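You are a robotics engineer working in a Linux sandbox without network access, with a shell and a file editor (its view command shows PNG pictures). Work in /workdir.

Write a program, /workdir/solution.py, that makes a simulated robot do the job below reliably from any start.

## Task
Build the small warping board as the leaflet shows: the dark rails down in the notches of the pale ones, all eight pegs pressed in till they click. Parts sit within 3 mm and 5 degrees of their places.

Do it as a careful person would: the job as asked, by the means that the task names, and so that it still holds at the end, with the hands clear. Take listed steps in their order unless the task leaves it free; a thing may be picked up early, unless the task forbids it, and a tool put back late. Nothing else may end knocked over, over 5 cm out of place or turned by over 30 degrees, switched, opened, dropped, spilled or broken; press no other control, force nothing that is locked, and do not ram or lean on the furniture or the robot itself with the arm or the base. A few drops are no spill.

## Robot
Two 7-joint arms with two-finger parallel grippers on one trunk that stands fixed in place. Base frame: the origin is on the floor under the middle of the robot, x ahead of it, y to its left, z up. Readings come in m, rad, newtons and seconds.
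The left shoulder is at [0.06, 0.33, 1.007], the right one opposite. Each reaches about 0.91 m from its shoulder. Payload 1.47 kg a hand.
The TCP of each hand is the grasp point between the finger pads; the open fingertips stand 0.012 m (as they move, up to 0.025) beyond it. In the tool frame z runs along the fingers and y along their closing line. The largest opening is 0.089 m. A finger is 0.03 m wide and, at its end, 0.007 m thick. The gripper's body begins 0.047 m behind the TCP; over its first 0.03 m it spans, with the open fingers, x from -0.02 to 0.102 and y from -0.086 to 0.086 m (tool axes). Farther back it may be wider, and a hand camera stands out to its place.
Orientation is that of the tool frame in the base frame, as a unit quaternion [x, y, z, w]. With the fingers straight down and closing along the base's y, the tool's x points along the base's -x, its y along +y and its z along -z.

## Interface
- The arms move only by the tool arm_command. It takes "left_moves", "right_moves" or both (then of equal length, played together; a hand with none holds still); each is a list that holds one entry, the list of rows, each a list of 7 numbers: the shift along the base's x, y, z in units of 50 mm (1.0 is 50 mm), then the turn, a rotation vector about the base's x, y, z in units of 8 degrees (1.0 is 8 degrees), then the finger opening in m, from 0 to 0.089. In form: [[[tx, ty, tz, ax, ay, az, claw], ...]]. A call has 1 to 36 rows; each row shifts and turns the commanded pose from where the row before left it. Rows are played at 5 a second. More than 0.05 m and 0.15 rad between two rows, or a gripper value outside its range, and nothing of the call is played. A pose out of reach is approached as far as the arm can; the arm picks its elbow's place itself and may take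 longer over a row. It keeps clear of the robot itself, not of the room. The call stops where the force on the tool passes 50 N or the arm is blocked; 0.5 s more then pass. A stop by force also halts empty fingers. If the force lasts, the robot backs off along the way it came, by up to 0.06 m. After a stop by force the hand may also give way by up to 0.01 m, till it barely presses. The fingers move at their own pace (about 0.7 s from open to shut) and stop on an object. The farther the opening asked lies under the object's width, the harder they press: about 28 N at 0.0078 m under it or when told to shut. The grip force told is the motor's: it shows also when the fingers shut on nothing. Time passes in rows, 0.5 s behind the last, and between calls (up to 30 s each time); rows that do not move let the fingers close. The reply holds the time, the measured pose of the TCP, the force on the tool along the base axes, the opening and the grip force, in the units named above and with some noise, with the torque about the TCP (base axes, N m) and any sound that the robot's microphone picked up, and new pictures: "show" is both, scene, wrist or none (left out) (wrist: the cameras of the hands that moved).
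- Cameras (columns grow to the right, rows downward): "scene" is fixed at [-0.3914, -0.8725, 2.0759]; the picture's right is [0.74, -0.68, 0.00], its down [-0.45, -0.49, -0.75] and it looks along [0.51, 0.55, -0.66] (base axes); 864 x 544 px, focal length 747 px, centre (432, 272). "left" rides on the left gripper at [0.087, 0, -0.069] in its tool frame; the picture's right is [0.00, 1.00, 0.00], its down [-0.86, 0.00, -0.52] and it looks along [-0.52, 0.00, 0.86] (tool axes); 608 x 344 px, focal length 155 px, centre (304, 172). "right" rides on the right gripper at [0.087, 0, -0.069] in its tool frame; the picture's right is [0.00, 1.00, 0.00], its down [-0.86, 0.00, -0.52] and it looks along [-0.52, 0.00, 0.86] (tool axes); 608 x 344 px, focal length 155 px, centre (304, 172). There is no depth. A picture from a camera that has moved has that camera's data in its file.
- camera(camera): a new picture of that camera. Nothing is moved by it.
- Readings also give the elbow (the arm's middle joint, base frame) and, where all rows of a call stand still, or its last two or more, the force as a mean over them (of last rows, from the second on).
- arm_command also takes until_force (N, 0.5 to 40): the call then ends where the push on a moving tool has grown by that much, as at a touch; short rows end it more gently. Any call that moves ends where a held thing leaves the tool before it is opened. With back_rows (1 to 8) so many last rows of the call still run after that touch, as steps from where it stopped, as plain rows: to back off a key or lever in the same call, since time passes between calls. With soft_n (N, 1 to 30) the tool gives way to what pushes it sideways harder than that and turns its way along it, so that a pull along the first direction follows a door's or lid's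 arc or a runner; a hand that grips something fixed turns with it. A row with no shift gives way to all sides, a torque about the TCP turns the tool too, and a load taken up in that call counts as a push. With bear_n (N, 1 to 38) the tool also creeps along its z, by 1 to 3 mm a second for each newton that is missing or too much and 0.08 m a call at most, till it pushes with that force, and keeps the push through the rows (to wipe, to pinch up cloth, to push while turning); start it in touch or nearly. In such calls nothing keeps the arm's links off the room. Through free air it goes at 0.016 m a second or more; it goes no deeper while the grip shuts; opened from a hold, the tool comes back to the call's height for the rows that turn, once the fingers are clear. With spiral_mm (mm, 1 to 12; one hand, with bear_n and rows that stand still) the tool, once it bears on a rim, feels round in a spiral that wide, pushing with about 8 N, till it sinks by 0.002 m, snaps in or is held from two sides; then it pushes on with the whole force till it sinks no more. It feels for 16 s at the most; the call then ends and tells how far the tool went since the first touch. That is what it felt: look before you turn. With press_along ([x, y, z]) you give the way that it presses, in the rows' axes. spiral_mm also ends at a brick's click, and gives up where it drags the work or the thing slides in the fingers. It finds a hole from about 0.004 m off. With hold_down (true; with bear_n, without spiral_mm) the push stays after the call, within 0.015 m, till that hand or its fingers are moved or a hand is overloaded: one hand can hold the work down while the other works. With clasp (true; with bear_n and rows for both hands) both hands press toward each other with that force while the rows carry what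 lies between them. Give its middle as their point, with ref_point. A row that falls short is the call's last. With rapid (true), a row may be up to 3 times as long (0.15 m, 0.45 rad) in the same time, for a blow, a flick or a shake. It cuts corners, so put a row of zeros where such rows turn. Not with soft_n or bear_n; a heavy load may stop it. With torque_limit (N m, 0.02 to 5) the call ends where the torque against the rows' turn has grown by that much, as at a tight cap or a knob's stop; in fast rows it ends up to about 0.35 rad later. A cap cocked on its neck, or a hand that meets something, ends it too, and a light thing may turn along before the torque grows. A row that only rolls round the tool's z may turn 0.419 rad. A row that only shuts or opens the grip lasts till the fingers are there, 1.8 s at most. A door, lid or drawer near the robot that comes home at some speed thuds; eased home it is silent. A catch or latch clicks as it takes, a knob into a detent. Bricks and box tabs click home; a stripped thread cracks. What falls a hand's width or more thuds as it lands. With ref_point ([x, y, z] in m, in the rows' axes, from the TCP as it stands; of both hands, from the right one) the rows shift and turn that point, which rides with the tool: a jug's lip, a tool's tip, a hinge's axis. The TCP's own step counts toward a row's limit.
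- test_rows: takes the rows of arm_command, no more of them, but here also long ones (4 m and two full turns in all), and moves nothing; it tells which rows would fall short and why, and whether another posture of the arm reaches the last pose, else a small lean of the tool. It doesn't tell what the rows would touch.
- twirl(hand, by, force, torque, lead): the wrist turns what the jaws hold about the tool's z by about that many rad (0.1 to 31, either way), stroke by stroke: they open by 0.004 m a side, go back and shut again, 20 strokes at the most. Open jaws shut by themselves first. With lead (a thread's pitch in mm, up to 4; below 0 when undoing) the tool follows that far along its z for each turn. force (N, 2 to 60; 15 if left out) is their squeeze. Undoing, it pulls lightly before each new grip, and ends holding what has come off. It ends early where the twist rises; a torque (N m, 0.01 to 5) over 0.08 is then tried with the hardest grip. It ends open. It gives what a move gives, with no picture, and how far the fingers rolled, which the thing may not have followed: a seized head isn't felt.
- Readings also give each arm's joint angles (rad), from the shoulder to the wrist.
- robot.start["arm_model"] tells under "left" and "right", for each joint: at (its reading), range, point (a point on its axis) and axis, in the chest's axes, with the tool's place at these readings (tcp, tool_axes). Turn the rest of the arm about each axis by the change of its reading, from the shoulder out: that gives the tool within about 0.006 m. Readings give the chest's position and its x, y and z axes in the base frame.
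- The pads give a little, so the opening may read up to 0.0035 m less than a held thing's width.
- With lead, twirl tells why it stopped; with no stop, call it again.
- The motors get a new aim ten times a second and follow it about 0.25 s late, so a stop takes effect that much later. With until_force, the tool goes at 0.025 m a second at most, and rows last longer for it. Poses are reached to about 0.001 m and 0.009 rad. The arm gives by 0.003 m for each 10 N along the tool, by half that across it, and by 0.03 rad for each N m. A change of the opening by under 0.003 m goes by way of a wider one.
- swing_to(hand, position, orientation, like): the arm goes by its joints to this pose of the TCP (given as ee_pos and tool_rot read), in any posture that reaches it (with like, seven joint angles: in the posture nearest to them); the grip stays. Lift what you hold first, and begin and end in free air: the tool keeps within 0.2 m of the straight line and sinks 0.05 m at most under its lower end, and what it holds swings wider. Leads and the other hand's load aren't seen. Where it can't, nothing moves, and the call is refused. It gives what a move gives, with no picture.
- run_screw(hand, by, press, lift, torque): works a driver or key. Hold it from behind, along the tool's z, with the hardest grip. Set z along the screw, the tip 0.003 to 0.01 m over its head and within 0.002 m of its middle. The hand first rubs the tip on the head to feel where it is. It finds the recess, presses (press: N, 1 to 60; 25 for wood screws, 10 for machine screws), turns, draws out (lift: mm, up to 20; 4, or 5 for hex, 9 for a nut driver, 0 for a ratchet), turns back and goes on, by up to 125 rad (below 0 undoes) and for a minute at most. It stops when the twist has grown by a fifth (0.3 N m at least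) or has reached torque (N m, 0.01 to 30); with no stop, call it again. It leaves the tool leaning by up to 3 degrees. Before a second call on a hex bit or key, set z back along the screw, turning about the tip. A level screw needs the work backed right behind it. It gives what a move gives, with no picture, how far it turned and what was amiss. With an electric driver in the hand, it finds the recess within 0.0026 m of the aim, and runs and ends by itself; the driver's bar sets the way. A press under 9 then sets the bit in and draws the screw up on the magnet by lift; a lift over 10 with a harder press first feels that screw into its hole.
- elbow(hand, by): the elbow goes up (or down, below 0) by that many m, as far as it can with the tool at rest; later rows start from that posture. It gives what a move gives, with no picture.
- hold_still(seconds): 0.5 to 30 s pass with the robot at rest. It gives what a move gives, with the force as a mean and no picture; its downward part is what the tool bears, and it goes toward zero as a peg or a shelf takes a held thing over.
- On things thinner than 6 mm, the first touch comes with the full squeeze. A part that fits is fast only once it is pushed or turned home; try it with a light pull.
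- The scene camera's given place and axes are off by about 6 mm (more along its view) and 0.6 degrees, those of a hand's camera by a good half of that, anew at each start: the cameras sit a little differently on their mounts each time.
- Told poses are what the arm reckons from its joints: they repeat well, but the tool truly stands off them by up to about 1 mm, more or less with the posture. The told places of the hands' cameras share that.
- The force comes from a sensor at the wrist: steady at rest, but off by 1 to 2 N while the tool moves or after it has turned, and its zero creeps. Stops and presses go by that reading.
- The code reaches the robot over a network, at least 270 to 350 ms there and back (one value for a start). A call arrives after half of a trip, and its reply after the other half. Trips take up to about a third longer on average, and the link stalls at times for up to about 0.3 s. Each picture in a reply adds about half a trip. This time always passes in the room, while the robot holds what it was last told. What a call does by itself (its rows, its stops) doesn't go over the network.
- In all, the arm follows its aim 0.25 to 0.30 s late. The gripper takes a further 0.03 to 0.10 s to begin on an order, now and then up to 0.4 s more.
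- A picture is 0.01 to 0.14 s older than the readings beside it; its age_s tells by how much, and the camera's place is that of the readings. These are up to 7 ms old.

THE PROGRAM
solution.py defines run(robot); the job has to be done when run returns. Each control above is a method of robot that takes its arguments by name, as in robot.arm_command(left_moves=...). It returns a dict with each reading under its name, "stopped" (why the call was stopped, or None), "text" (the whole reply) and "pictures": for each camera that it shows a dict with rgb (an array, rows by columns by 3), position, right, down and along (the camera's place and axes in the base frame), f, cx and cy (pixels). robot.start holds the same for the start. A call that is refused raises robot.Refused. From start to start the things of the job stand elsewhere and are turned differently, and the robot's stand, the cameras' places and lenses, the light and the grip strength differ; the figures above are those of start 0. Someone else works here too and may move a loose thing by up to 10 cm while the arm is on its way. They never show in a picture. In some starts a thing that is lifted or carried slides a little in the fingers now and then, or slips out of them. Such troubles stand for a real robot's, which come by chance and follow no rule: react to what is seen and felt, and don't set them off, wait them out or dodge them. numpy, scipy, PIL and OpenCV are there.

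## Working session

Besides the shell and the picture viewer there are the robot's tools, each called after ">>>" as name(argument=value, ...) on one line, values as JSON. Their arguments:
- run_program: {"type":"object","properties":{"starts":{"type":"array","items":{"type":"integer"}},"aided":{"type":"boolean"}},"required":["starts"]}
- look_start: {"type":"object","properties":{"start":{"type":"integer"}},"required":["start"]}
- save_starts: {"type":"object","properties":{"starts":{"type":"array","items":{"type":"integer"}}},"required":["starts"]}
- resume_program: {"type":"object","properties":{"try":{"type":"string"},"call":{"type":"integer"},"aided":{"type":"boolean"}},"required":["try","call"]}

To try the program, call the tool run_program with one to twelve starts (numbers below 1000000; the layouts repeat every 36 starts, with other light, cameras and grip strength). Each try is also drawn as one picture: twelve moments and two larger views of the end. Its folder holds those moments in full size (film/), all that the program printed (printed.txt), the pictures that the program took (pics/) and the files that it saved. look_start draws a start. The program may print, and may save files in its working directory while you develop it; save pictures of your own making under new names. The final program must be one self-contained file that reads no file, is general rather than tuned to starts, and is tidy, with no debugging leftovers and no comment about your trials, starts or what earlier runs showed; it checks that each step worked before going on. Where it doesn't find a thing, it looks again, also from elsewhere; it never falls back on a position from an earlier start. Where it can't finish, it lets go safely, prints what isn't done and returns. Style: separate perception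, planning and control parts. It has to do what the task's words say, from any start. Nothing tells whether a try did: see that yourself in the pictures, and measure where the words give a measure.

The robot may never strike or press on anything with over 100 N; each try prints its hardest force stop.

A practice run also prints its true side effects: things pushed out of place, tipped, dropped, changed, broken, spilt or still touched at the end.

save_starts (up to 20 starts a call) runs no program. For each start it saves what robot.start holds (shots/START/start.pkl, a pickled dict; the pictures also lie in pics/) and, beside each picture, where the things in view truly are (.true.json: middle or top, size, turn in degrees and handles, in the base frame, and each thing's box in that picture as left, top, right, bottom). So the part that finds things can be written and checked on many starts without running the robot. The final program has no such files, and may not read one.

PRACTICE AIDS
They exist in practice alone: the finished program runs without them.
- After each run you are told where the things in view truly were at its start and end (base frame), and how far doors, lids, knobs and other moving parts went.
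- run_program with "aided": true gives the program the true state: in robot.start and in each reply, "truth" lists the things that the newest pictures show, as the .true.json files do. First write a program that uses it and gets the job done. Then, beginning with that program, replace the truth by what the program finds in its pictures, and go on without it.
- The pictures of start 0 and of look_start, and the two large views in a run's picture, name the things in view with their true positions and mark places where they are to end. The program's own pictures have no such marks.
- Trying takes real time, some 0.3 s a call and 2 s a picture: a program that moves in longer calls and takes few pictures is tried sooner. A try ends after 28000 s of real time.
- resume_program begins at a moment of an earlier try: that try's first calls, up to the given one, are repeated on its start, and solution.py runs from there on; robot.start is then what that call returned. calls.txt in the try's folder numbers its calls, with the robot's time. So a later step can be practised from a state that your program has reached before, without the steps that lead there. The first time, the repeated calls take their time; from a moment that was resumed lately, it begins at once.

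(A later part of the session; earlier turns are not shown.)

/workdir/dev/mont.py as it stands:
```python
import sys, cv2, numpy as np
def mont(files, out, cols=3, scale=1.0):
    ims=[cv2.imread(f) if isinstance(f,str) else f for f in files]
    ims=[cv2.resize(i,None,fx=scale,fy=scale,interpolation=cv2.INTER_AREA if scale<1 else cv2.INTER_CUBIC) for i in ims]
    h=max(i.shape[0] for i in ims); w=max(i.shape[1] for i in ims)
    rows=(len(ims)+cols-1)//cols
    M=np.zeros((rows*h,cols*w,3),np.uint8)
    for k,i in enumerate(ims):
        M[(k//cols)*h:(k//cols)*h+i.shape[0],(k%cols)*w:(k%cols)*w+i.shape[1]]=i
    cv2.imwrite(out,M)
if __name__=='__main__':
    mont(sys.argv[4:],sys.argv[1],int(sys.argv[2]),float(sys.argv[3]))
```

View /workdir/dev/m1.png

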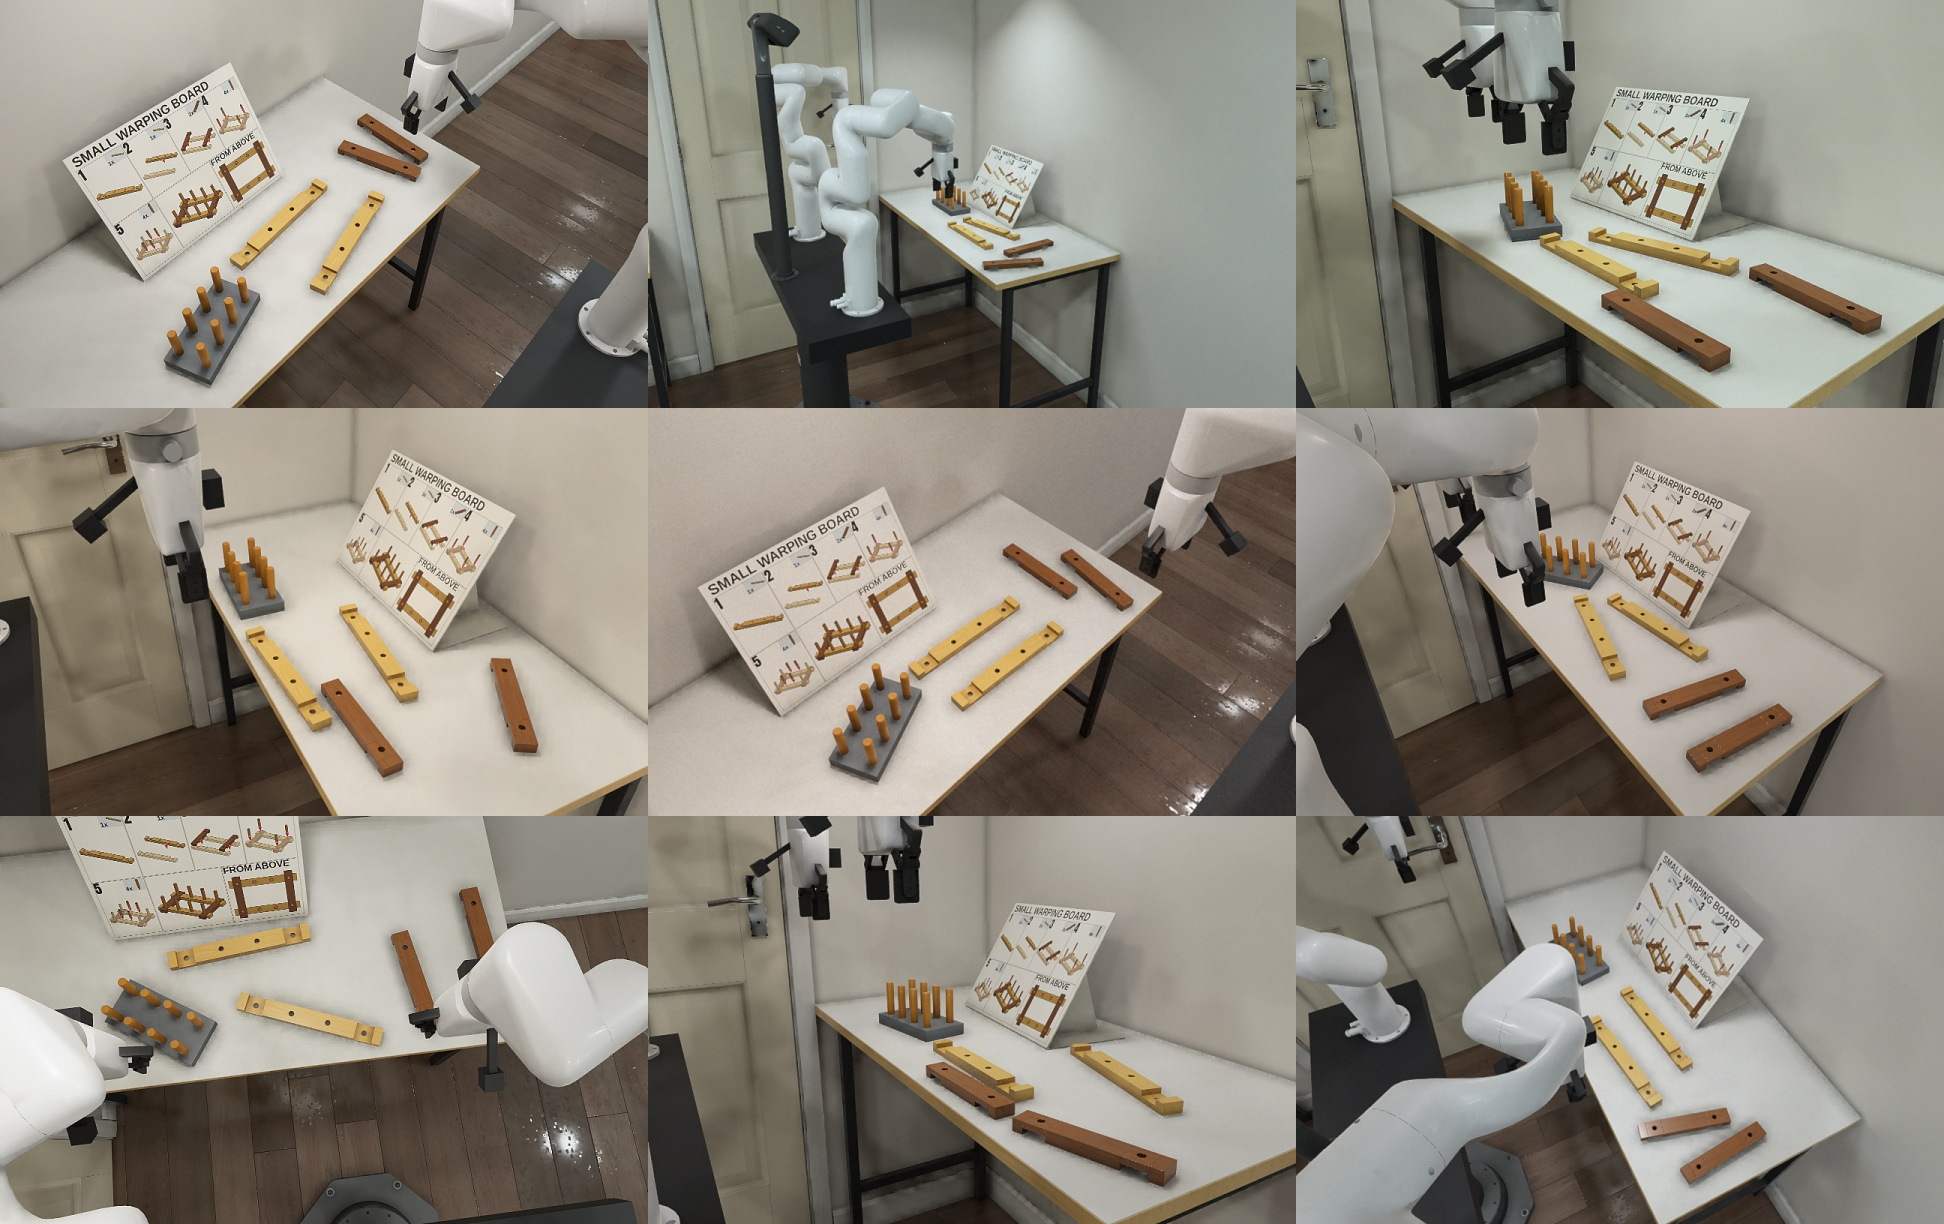

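```bash
cd /workdir; python3 - <<'E'
import json,pickle,cv2,numpy as np
for s in (3,21,25,27):
  for c in ['scene','left','right']:
    for t in json.load(open(f'shots/{s}/pics/000_{c}.true.json'))['things']:
        if t['name'] not in('board peg',) and 'rail' not in t['name']: print(s,c,t)
for s in range(36):
    d=pickle.load(open(f'/workdir/shots/{s}/start.pkl','rb'))
    print(s,[(d['pictures'][c]['f'],d['pictures'][c]['cx'],d['pictures'][c]['cy'],d['pictures'][c]['rgb'].shape) for c in d['pictures']], d['left_tool_rot'],d['right_tool_rot']) if s<8 else None
im=cv2.imread('shots/5/pics/000_scene.png')[90:430,50:400]
cv2.imwrite('dev/a.png',cv2.resize(im,None,fx=3.5,fy=3.5,interpolation=cv2.INTER_CUBIC))
E
```

```text
3 scene {'name': 'peg stand', 'centre': [0.655, 0.276, 0.752], 'size': [0.2, 0.1, 0.025], 'yaw': -111.0, 'tilt': 0, 'foot_top_z': [0.74, 0.765], 'box': [271, 267, 356, 323]}
3 scene {'name': 'leaflet', 'centre': [0.936, 0.187, 0.873], 'size': [0.42, 0.193, 0.265], 'yaw': -90.0, 'tilt': 0, 'foot_top_z': [0.74, 1.005], 'box': [365, 116, 612, 324]}
3 left {'name': 'peg stand', 'centre': [0.655, 0.276, 0.752], 'size': [0.2, 0.1, 0.025], 'yaw': -111.0, 'tilt': 0, 'foot_top_z': [0.74, 0.765], 'box': [281, 138, 379, 201]}
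3 left {'name': 'leaflet', 'centre': [0.936, 0.187, 0.873], 'size': [0.42, 0.193, 0.265], 'yaw': -90.0, 'tilt': 0, 'foot_top_z': [0.74, 1.005], 'box': [217, 223, 374, 286]}
3 right {'name': 'peg stand', 'centre': [0.655, 0.276, 0.752], 'size': [0.2, 0.1, 0.025], 'yaw': -111.0, 'tilt': 0, 'foot_top_z': [0.74, 0.765], 'box': [407, 180, 502, 226]}
3 right {'name': 'leaflet', 'centre': [0.936, 0.187, 0.873], 'size': [0.42, 0.193, 0.265], 'yaw': -90.0, 'tilt': 0, 'foot_top_z': [0.74, 1.005], 'box': [329, 246, 491, 322]}
21 scene {'name': 'peg stand', 'centre': [0.713, 0.405, 0.752], 'size': [0.2, 0.1, 0.025], 'yaw': -96.0, 'tilt': 0, 'foot_top_z': [0.74, 0.765], 'box': [195, 369, 356, 517]}
21 scene {'name': 'leaflet', 'centre': [0.903, 0.301, 0.873], 'size': [0.42, 0.193, 0.265], 'yaw': -94.0, 'tilt': 0, 'foot_top_z': [0.74, 1.005], 'box': [33, 114, 376, 449]}
21 left {'name': 'peg stand', 'centre': [0.713, 0.405, 0.752], 'size': [0.2, 0.1, 0.025], 'yaw': -96.0, 'tilt': 0, 'foot_top_z': [0.74, 0.765], 'box': [294, 180, 370, 218]}
21 left {'name': 'leaflet', 'centre': [0.903, 0.301, 0.873], 'size': [0.42, 0.193, 0.265], 'yaw': -94.0, 'tilt': 0, 'foot_top_z': [0.74, 1.005], 'box': [223, 218, 369, 287]}
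21 right {'name': 'peg stand', 'centre': [0.713, 0.405, 0.752], 'size': [0.2, 0.1, 0.025], 'yaw': -96.0, 'tilt': 0, 'foot_top_z': [0.74, 0.765], 'box': [403, 202, 479, 232]}
21 right {'name': 'leaflet', 'centre': [0.903, 0.301, 0.873], 'size': [0.42, 0.193, 0.265], 'yaw': -94.0, 'tilt': 0, 'foot_top_z': [0.74, 1.005], 'box': [336, 230, 486, 328]}
25 scene {'name': 'peg stand', 'centre': [0.621, 0.394, 0.752], 'size': [0.2, 0.1, 0.025], 'yaw': -84.0, 'tilt': 0, 'foot_top_z': [0.74, 0.765], 'box': [309, 161, 386, 226]}
25 scene {'name': 'leaflet', 'centre': [0.931, 0.275, 0.873], 'size': [0.42, 0.193, 0.265], 'yaw': -90.0, 'tilt': 0, 'foot_top_z': [0.74, 1.005], 'box': [411, 39, 578, 252]}
25 left {'name': 'peg stand', 'centre': [0.621, 0.394, 0.752], 'size': [0.2, 0.1, 0.025], 'yaw': -84.0, 'tilt': 0, 'foot_top_z': [0.74, 0.765], 'box': [280, 126, 376, 178]}
25 left {'name': 'leaflet', 'centre': [0.931, 0.275, 0.873], 'size': [0.42, 0.193, 0.265], 'yaw': -90.0, 'tilt': 0, 'foot_top_z': [0.74, 1.005], 'box': [211, 215, 360, 279]}
25 right {'name': 'peg stand', 'centre': [0.621, 0.394, 0.752], 'size': [0.2, 0.1, 0.025], 'yaw': -84.0, 'tilt': 0, 'foot_top_z': [0.74, 0.765], 'box': [418, 180, 502, 213]}
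25 right {'name': 'leaflet', 'centre': [0.931, 0.275, 0.873], 'size': [0.42, 0.193, 0.265], 'yaw': -90.0, 'tilt': 0, 'foot_top_z': [0.74, 1.005], 'box': [339, 236, 479, 305]}
27 scene {'name': 'peg stand', 'centre': [0.586, 0.288, 0.752], 'size': [0.2, 0.1, 0.025], 'yaw': -93.0, 'tilt': 0, 'foot_top_z': [0.74, 0.765], 'box': [332, 218, 408, 276]}
27 scene {'name': 'leaflet', 'centre': [0.913, 0.249, 0.873], 'size': [0.42, 0.193, 0.265], 'yaw': -88.0, 'tilt': 0, 'foot_top_z': [0.74, 1.005], 'box': [392, 88, 546, 219]}
27 left {'name': 'peg stand', 'centre': [0.586, 0.288, 0.752], 'size': [0.2, 0.1, 0.025], 'yaw': -93.0, 'tilt': 0, 'foot_top_z': [0.74, 0.765], 'box': [298, 146, 398, 193]}
27 left {'name': 'leaflet', 'centre': [0.913, 0.249, 0.873], 'size': [0.42, 0.193, 0.265], 'yaw': -88.0, 'tilt': 0, 'foot_top_z': [0.74, 1.005], 'box': [241, 233, 393, 312]}
27 right {'name': 'peg stand', 'centre': [0.586, 0.288, 0.752], 'size': [0.2, 0.1, 0.025], 'yaw': -93.0, 'tilt': 0, 'foot_top_z': [0.74, 0.765], 'box': [484, 95, 608, 153]}
27 right {'name': 'leaflet', 'centre': [0.913, 0.249, 0.873], 'size': [0.42, 0.193, 0.265], 'yaw': -88.0, 'tilt': 0, 'foot_top_z': [0.74, 1.005], 'box': [390, 209, 608, 344]}
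0 [(747.3, 432.0, 272.0, (544, 864, 3)), (155.0, 304.0, 172.0, (344, 608, 3)), (155.0, 304.0, 172.0, (344, 608, 3))] [0.0, 1.0, 0.0, 0.0] [0.001, 1.0, 0.0, 0.0]
1 [(740.2, 432.0, 272.0, (544, 864, 3)), (155.0, 304.0, 172.0, (344, 608, 3)), (155.0, 304.0, 172.0, (344, 608, 3))] [-0.001, 1.0, -0.001, -0.001] [0.0, 1.0, 0.0, 0.001]
2 [(747.3, 432.0, 272.0, (544, 864, 3)), (155.0, 304.0, 172.0, (344, 608, 3)), (155.0, 304.0, 172.0, (344, 608, 3))] [-0.001, 1.0, 0.0, 0.0] [0.0, 1.0, 0.0, 0.0]
3 [(747.3, 432.0, 272.0, (544, 864, 3)), (155.0, 304.0, 172.0, (344, 608, 3)), (155.0, 304.0, 172.0, (344, 608, 3))] [0.0, 1.0, 0.0, 0.001] [0.0, 1.0, 0.0, 0.0]
4 [(739.6, 432.0, 272.0, (544, 864, 3)), (155.0, 304.0, 172.0, (344, 608, 3)), (155.0, 304.0, 172.0, (344, 608, 3))] [0.0, 1.0, 0.001, 0.0] [0.0, 1.0, -0.001, 0.0]
5 [(747.3, 432.0, 272.0, (544, 864, 3)), (155.0, 304.0, 172.0, (344, 608, 3)), (155.0, 304.0, 172.0, (344, 608, 3))] [0.0, 1.0, 0.0, 0.0] [0.001, 1.0, 0.001, 0.001]
6 [(574.3, 432.0, 272.0, (544, 864, 3)), (155.0, 304.0, 172.0, (344, 608, 3)), (155.0, 304.0, 172.0, (344, 608, 3))] [0.0, 1.0, 0.0, 0.0] [0.0, 1.0, 0.0, 0.0]
7 [(696.1, 432.0, 272.0, (544, 864, 3)), (155.0, 304.0, 172.0, (344, 608, 3)), (155.0, 304.0, 172.0, (344, 608, 3))] [0.0, 1.0, 0.0, 0.0] [0.0, 1.0, 0.0, 0.0]
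```

View /workdir/dev/a.png

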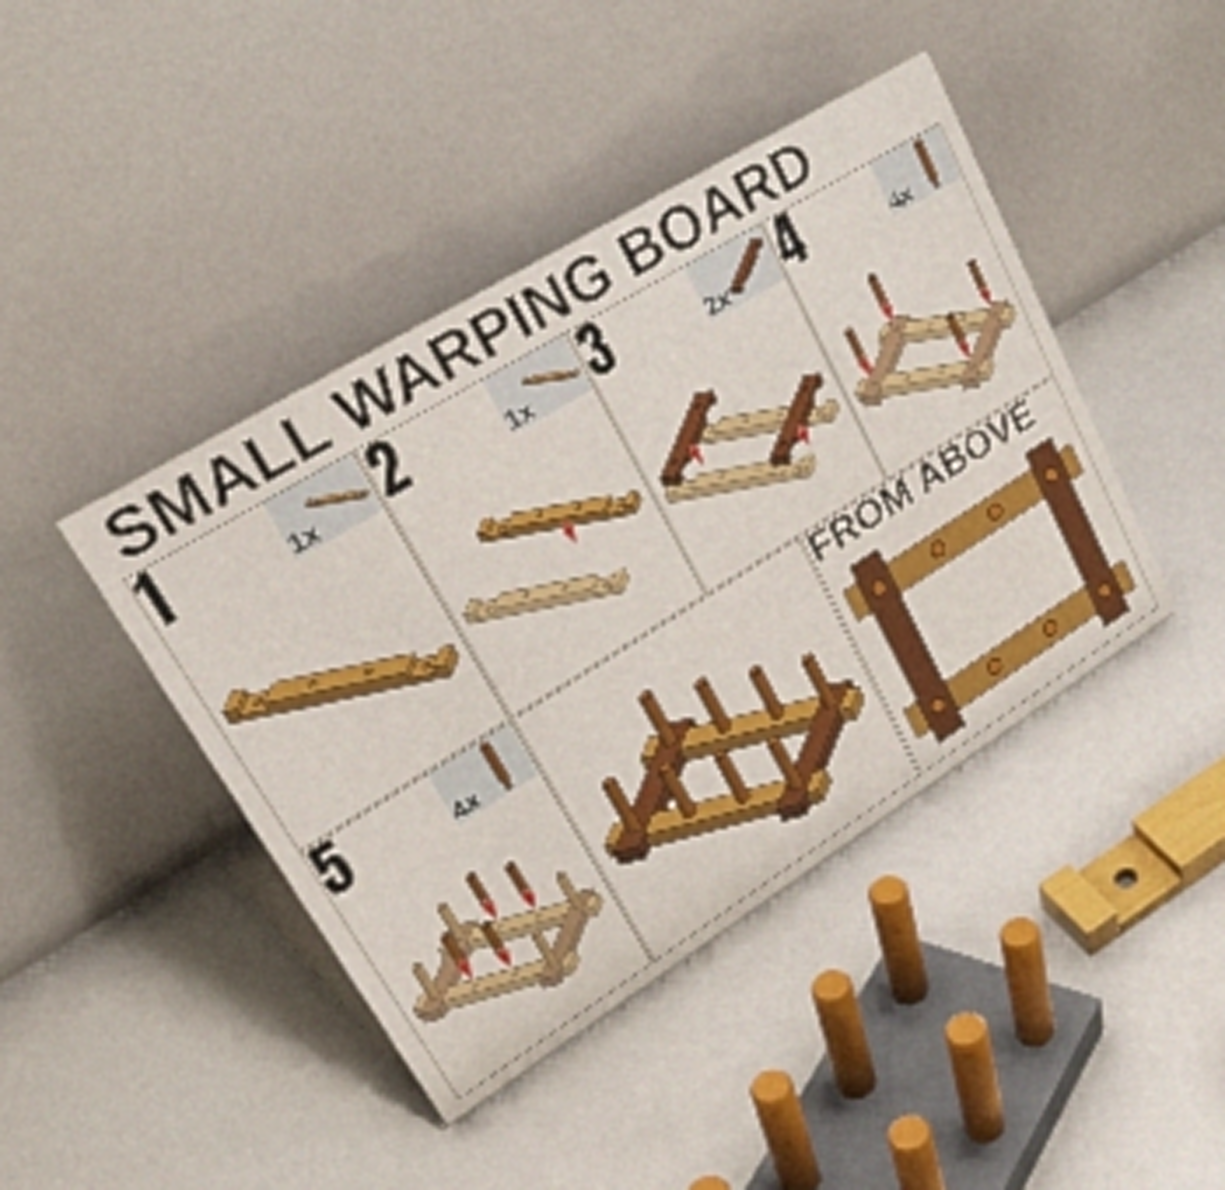

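>>> look_start(start=23)

```text
time: 0.0
left_ee_pos: [0.5094, 0.1908, 0.9866]
left_tool_rot: [0.001, 1.0, 0.0, -0.001]
left_force: [0.0, 0.0, 0.0]
left_moment: [0.0, 0.0, 0.0]
left_finger_gap: 0.0888
left_finger_force: 0.0
left_joint angles: [0.185, -0.009, 0.113, 1.993, 0.0, 1.157, -2.843]
left_elbow: [0.1079, 0.3148, 1.3001]
right_ee_pos: [0.56, -0.3129, 1.0104]
right_tool_rot: [0.0, 1.0, 0.0, 0.0]
right_force: [0.0, 0.0, 0.0]
right_moment: [0.0, 0.0, 0.0]
right_finger_gap: 0.0888
right_finger_force: 0.0
right_joint angles: [1.915, -0.702, -1.487, 1.777, -0.703, 1.468, -2.601]
right_elbow: [0.1718, -0.4871, 1.2342]
chest position: [0.0, -0.0001, 1.0068]
chest axes: [[1.0, 0.0, 0.0], [0.0, 1.0, 0.0], [0.0, 0.0, 1.0]]
pictures: runs/003_start23/pics/000_scene.png, runs/003_start23/pics/000_right.png, runs/003_start23/pics/000_left.png
```

View /workdir/runs/003_start23/pics/000_scene.png

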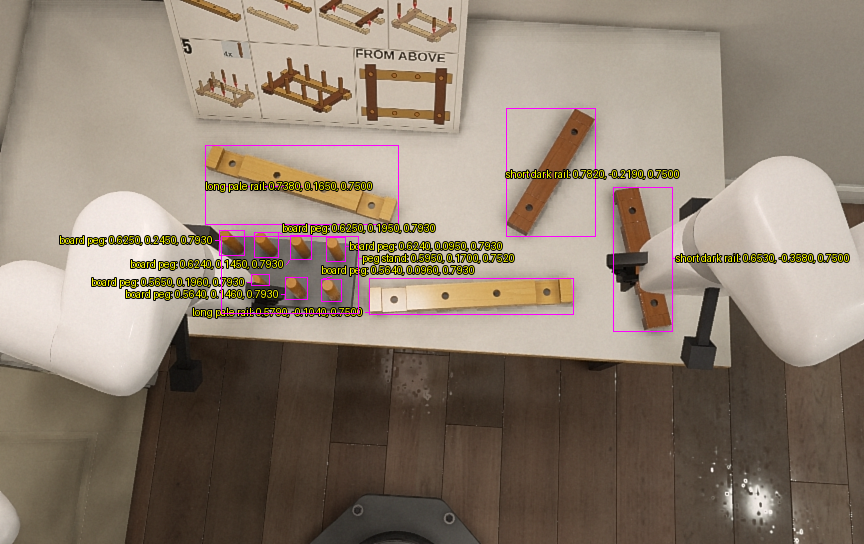

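```bash
cd /workdir; cat > dev/common.py <<'E'
import json,pickle,cv2,numpy as np
def load(s):
    d=pickle.load(open(f'/workdir/shots/{s}/start.pkl','rb'))
    th={}
    for c in ['scene','left','right']:
        for t in json.load(open(f'/workdir/shots/{s}/pics/000_{c}.true.json'))['things']:
            th[(t['name'],tuple(t['centre']))]=t
    return d,list(th.values())
def proj(p,P):
    D=np.asarray(P,float)-np.array(p['position'])
    z=D@np.array(p['along'])
    return np.stack([p['cx']+p['f']*(D@np.array(p['right']))/z,p['cy']+p['f']*(D@np.array(p['down']))/z],-1),z
def ortho(p,z,x0=0.4,x1=1.15,y0=-0.75,y1=0.75,res=0.002):
    xs=np.arange(x1,x0,-res); ys=np.arange(y1,y0,-res)
    X,Y=np.meshgrid(xs,ys,indexing='ij')
    uv,d=proj(p,np.stack([X,Y,np.full_like(X,z)],-1))
    uv[d<0.01]=-10
    return cv2.remap(p['rgb'],(uv[...,0]-.5).astype('f4'),(uv[...,1]-.5).astype('f4'),cv2.INTER_CUBIC)
E
cd dev; python3 - <<'E'
from common import *
from mont import mont
ims=[]
for s in range(36):
    d,th=load(s)
    o=ortho(d['pictures']['scene'],0.74,res=0.004)[...,::-1].copy()
    cv2.putText(o,str(s),(3,15),0,.5,(0,255,0),1)
    for x in (0.5,0.7,0.9):
        for y in (-0.4,-0.2,0,0.2,0.4): cv2.circle(o,(int((0.75-y)/.004),int((1.15-x)/.004)),1,(255,0,0),-1)
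    ims.append(o)
mont(ims,'a.png',5)
E
```

```text
(no output)
```

View /workdir/dev/a.png

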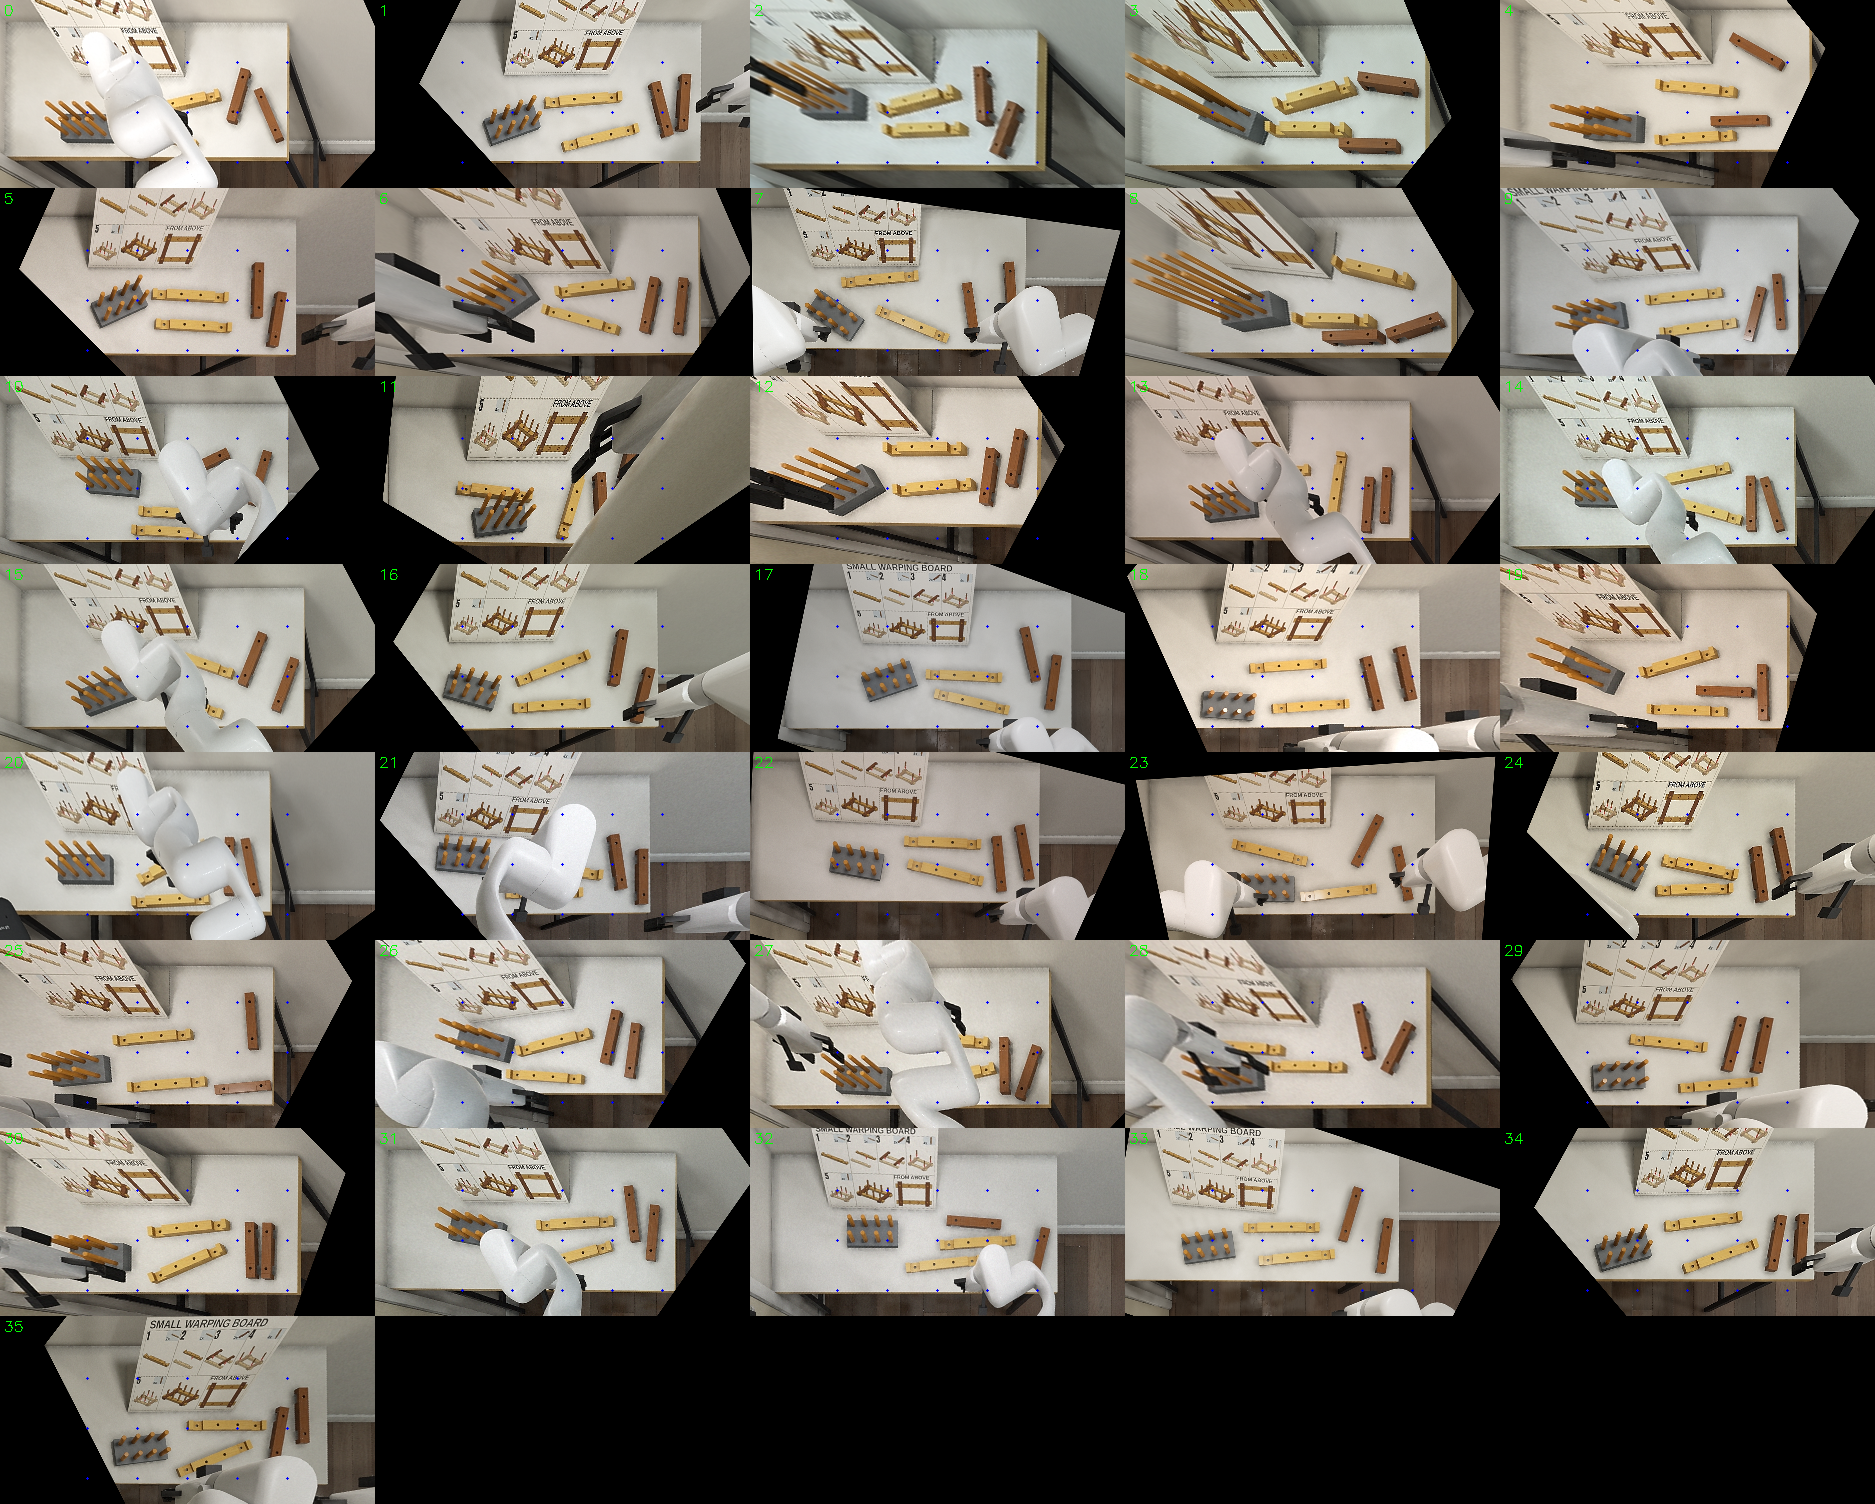

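```bash
cd /workdir; cat > dev/xlib.py <<'E'
import numpy as np, pickle, time, os
from scipy.spatial.transform import Rotation as Rot
np.set_printoptions(precision=4,suppress=True,linewidth=200)
def tool(yaw,tilt=0.0):
    """camera side toward yaw; fingers lean toward yaw by tilt (deg)"""
    a,t=np.radians(yaw),np.radians(tilt)
    u=np.array([np.cos(a),np.sin(a),0]); up=np.array([0,0,1.])
    z=np.sin(t)*u-np.cos(t)*up; x=np.cos(t)*u+np.sin(t)*up
    return np.stack([x,np.cross(z,x),z],1)
class X:
    def __init__(s,robot):
        s.r=robot; s.last=robot.start; s.open={'left':0.089,'right':0.089}; s.log=[]; s.truth=robot.start.get('truth')
    def pose(s,h): return np.array(s.last[h+'_ee_pos']),Rot.from_quat(s.last[h+'_tool_rot']).as_matrix()
    def upd(s,r):
        if 'left_ee_pos' in r or 'right_ee_pos' in r: s.last={**s.last,**r}
        if r.get('truth'): s.truth=r['truth']
        return r
    def go(s,h,p=None,R=None,op=None,step=0.04,rstep=0.13,still=0,**kw):
        p0,R0=s.pose(h)
        d=np.zeros(3) if p is None else np.array(p)-p0
        w=np.zeros(3) if R is None else Rot.from_matrix(R@R0.T).as_rotvec()
        return s.rel(h,d,w,op,step,rstep,still,**kw)
    def rel(s,h,d,w=(0,0,0),op=None,step=0.04,rstep=0.13,still=0,**kw):
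        d=np.array(d,float);w=np.array(w,float)
        if op is not None: s.open[h]=op
        n=int(max(1,np.ceil(np.linalg.norm(d)/step),np.ceil(np.linalg.norm(w)/rstep)))
        n=min(n,36-still)
        rows=[[*map(float,d/n/0.05),*map(float,np.degrees(w/n)/8),s.open[h]]]*n+[[0,0,0,0,0,0,s.open[h]]]*still
        r=s.upd(s.r.arm_command(**{h+'_moves':[rows]},**kw))
        if r['stopped']: print('STOP',r['stopped'])
        return r
    def st(s,h,tag=''):
        l=s.last; print(tag,'t',l['time'],'p',l[h+'_ee_pos'],'q',l[h+'_tool_rot'],'F',l[h+'_force'],'M',l[h+'_moment'],'gap',l[h+'_finger_gap'],l[h+'_finger_force'],'j',l[h+'_joint angles'])
    def pic(s,c,tag=''):
        r=s.upd(s.r.camera(camera=c)); s.log.append((tag,c,{**s.last,**r})); return r
    def save(s): pickle.dump(s.log,open('log.pkl','wb'))
    def things(s,name): return [t for t in s.truth if t['name']==name]
E
cat > dev/x1.py <<'E'
def run(robot):
    x=X(robot)
    print(os.getcwd(),[a for a in dir(robot) if not a.startswith('_')])
    print(robot.start['truth'][:5])
    T=list(x.truth)
    r=x.go('left',[0.45,0.25,1.05]); print(r['text']); print([k for k in r])
    x.go('right',[0.45,-0.25,1.05])
    for h in ('left','right'):
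        j7=x.last[h+'_joint angles'][6]
        sg=np.sign(j7)*(-1 if h=='left' else 1)
        x.rel(h,[0,0,0],[0,0,sg*np.pi],rstep=0.3); x.st(h,'turned')
    x.go('left',[0.60,0.25,1.0],tool(0,31)); x.st('left')
    x.go('right',[0.60,-0.25,1.0],tool(0,31)); x.st('right')
    r=x.pic('left','survey'); print(r['text'],[k for k in r]); x.pic('right','survey'); x.pic('scene','survey')
    r=robot.test_rows(left_moves=[[[8,0,-3,0,0,0,0.05]]]); print(r)
    pale=[t for t in T if 'pale' in t['name']]; pale.sort(key=lambda t:t['centre'][0]); c=np.array(pale[0]['centre']); yaw=pale[0]['yaw']
    u=np.array([np.cos(np.radians(yaw)),np.sin(np.radians(yaw)),0])
    x.go('right',c+[0,0,0.06],tool(yaw+90,31),still=2); x.st('right'); x.pic('right','pale')
    x.go('right',c+u*0.1+[0,0,0.03],tool(yaw+90,0),still=2); x.st('right'); x.pic('right','pale')
    dark=[t for t in T if 'dark' in t['name']]; dark.sort(key=lambda t:t['centre'][0]); cd=np.array(dark[0]['centre']); yd=dark[0]['yaw']
    x.rel('right',[0,0,0.05])
    x.go('right',cd+[-0.04,0,0.08],tool(yd,31),still=2); x.pic('right','dark')
    x.go('right',cd+[0,0,0.06],tool(yd,0),op=0.055,still=2); x.pic('right','dark')
    r=x.go('right',cd+[0,0,0.0],until_force=4,step=0.005); x.st('right','touch open 55'); print(r['text'])
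    x.rel('right',[0,0,0.006]); x.st('right')
    x.rel('right',[0,0,0],op=0.02); x.st('right','closed'); x.pic('right','darkheld')
    x.rel('right',[0,0,0.10],still=3); x.st('right','lifted'); x.pic('right','darkheld')
    x.go('right',[0.6,-0.17,0.9],tool(0,0),still=2)
    pegs=[t for t in T if t['name']=='board peg']; pegs.sort(key=lambda t:t['centre'][0]+t['centre'][1]); p=np.array(pegs[0]['centre'])
    x.go('left',[p[0],p[1]+0.07,0.88],tool(0,31),still=2); x.pic('left','pegs')
    x.go('left',[p[0],p[1],0.88],tool(-20,31),op=0.04,still=2); x.pic('left','pegs')
    x.go('left',[p[0],p[1],0.825],step=0.01,still=2); x.st('left'); x.pic('left','pegs')
    x.rel('left',[0,0,0],op=0.0); x.st('left','closed'); x.pic('left','pegheld')
    x.rel('left',[0,0,0.03],step=0.005,still=3); x.st('left','lifted')
    x.rel('left',[0,0,0.08],still=3); x.st('left','lifted'); x.pic('left','pegheld'); x.pic('right','pegheld')
    x.go('right',[0.6,-0.30,0.85],tool(0,0),still=2)
    hole=c-u*0.0375
    x.go('left',[hole[0],hole[1],0.935],tool(-35,31))
    x.go('left',[hole[0],hole[1],0.825+0.013+0.006],still=2); x.st('left','above'); x.pic('left','above'); x.pic('right','above'); x.pic('scene','above')
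    r=x.rel('left',[0,0,-0.03],until_force=3,step=0.002); x.st('left','touch'); print(r['text'])
    for i in range(14):
        r=x.rel('left',[0,0,-0.001],still=2); x.st('left','push'); print({k:v for k,v in r.items() if 'sound' in k})
        if r['left_force'][2]>38: break
    print(r['text'])
    x.pic('left','in'); x.pic('right','in')
    x.rel('left',[0,0,0],op=0.04); x.rel('left',[0,0,0.08]); x.pic('scene','end'); print([t for t in x.truth if 'peg' in t['name']])
    x.save()
E
cat dev/xlib.py dev/x1.py > solution.py
```

```text
(no output)
```

>>> run_program(starts=[23], aided=true)

```text
start 23: the program ran to its end; ended at 90 s after 64 calls; force stops 0; side effects: sb short0 is still touched; picture: runs/004_start23/film.png
truly, at the start (base frame, m): long pale rail middle [0.579, -0.104, 0.75], turned -84.0 degrees; long pale rail middle [0.738, 0.165, 0.75], turned -104.0 degrees; short dark rail middle [0.653, -0.358, 0.75], turned 13.0 degrees; short dark rail middle [0.782, -0.219, 0.75], turned 153.0 degrees; board peg middle [0.565, 0.246, 0.793], turned 179.0 degrees; board peg middle [0.565, 0.196, 0.793], turned 179.0 degrees; board peg middle [0.564, 0.146, 0.793], turned 179.0 degrees; board peg middle [0.564, 0.096, 0.793], turned 179.0 degrees; board peg middle [0.625, 0.245, 0.793], turned 179.0 degrees; board peg middle [0.625, 0.195, 0.793], turned 179.0 degrees; board peg middle [0.624, 0.145, 0.793], turned 179.0 degrees; board peg middle [0.624, 0.095, 0.793], turned 179.0 degrees; peg stand middle [0.595, 0.17, 0.752], turned -91.0 degrees
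truly, at the end (base frame, m): long pale rail middle [0.58, -0.105, 0.75], turned -84.0 degrees; long pale rail middle [0.738, 0.165, 0.75], turned -104.0 degrees; short dark rail middle [0.6, -0.3, 0.832], turned 0.0 degrees; short dark rail middle [0.782, -0.219, 0.75], turned 153.0 degrees; board peg middle [0.565, 0.246, 0.793], turned 179.0 degrees; board peg middle [0.564, 0.146, 0.793], turned 179.0 degrees; board peg middle [0.576, -0.067, 0.794], turned 165.0 degrees; board peg middle [0.625, 0.245, 0.793], turned 179.0 degrees; board peg middle [0.625, 0.195, 0.793], turned 179.0 degrees; board peg middle [0.624, 0.145, 0.793], turned 179.0 degrees; board peg middle [0.624, 0.095, 0.793], turned 179.0 degrees; peg stand middle [0.595, 0.171, 0.752], turned -91.0 degrees; leaflet middle [0.936, 0.137, 0.873], turned -90.0 degrees
4] q [0.92, -0.288, 0.255, 0.081] F [-0.3, 0.4, 4.0] M [-0.01, 0.02, 0.0] gap 0.0166 27.0 j [0.154, 0.621, 0.485, 1.892, -1.016, 0.244, 0.819]
{}
push t 83.2 p [0.5749, -0.0664, 0.8253] q [0.92, -0.288, 0.255, 0.081] F [-0.6, 0.6, 4.5] M [0.01, 0.03, -0.01] gap 0.0166 28.0 j [0.154, 0.623, 0.485, 1.892, -1.016, 0.244, 0.819]
{}
push t 84.6 p [0.5748, -0.0666, 0.8248] q [0.92, -0.288, 0.255, 0.081] F [-0.8, 1.1, 6.0] M [0.07, 0.08, -0.01] gap 0.0166 28.3 j [0.155, 0.623, 0.483, 1.89, -1.018, 0.244, 0.82]
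{}
time: 84.6
left_ee_pos: [0.5748, -0.0666, 0.8248]
left_tool_rot: [0.92, -0.288, 0.255, 0.081]
left_force: [-0.8, 1.1, 6.0]
left_mean force: [-0.81, 1.0, 5.96]
left_moment: [0.07, 0.08, -0.01]
left_finger_gap: 0.0166
left_finger_force: 28.3
left_joint angles: [0.155, 0.623, 0.483, 1.89, -1.018, 0.244, 0.82]
left_elbow: [0.2631, 0.2739, 1.218]
right_ee_pos: [0.5999, -0.3002, 0.85]
right_tool_rot: [1.0, -0.001, 0.003, 0.001]
right_force: [0.2, -0.1, -0.9]
right_mean force: [0.2, -0.2, -0.85]
right_moment: [0.03, 0.04, 0.0]
right_finger_gap: 0.0359
right_finger_force: 28.0
right_joint angles: [0.187, 0.37, -0.141, 1.916, 0.066, 0.855, 0.012]
right_elbow: [0.2132, -0.3091, 1.2611]
left joints allow a turn about the tool's z of: [4.014, -3.84]
chest position: [-0.0001, -0.0001, 1.0068]
chest axes: [[1.0, 0.0, 0.0001], [0.0, 1.0, 0.0], [-0.0001, 0.0, 1.0]]
[{'name': 'board peg', 'centre': [0.565, 0.246, 0.793], 'size': [0.017, 0.017, 0.093], 'yaw': 179.0, 'tilt': 0, 'foot_top_z': [0.747, 0.84]}, {'name': 'board peg', 'centre': [0.564, 0.146, 0.793], 'size': [0.017, 0.017, 0.093], 'yaw': 179.0, 'tilt': 0, 'foot_top_z': [0.747, 0.84]}, {'name': 'board peg', 'centre': [0.576, -0.067, 0.794], 'size': [0.017, 0.017, 0.093], 'yaw': 165.0, 'tilt': 0, 'foot_top_z': [0.747, 0.84]}, {'name': 'board peg', 'centre': [0.625, 0.245, 0.793], 'size': [0.017, 0.017, 0.093], 'yaw': 179.0, 'tilt': 0, 'foot_top_z': [0.747, 0.84]}, {'name': 'board peg', 'centre': [0.625, 0.195, 0.793], 'size': [0.017, 0.017, 0.093], 'yaw': 179.0, 'tilt': 0, 'foot_top_z': [0.747, 0.84]}, {'name': 'board peg', 'centre': [0.624, 0.145, 0.793], 'size': [0.017, 0.017, 0.093], 'yaw': 179.0, 'tilt': 0, 'foot_top_z': [0.747, 0.84]}, {'name': 'board peg', 'centre': [0.624, 0.095, 0.793], 'size': [0.017, 0.017, 0.093], 'yaw':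 179.0, 'tilt': 0, 'foot_top_z': [0.747, 0.84]}, {'name': 'peg stand', 'centre': [0.595, 0.171, 0.752], 'size': [0.2, 0.1, 0.025], 'yaw': -91.0, 'tilt': 0, 'foot_top_z': [0.74, 0.765]}]
```

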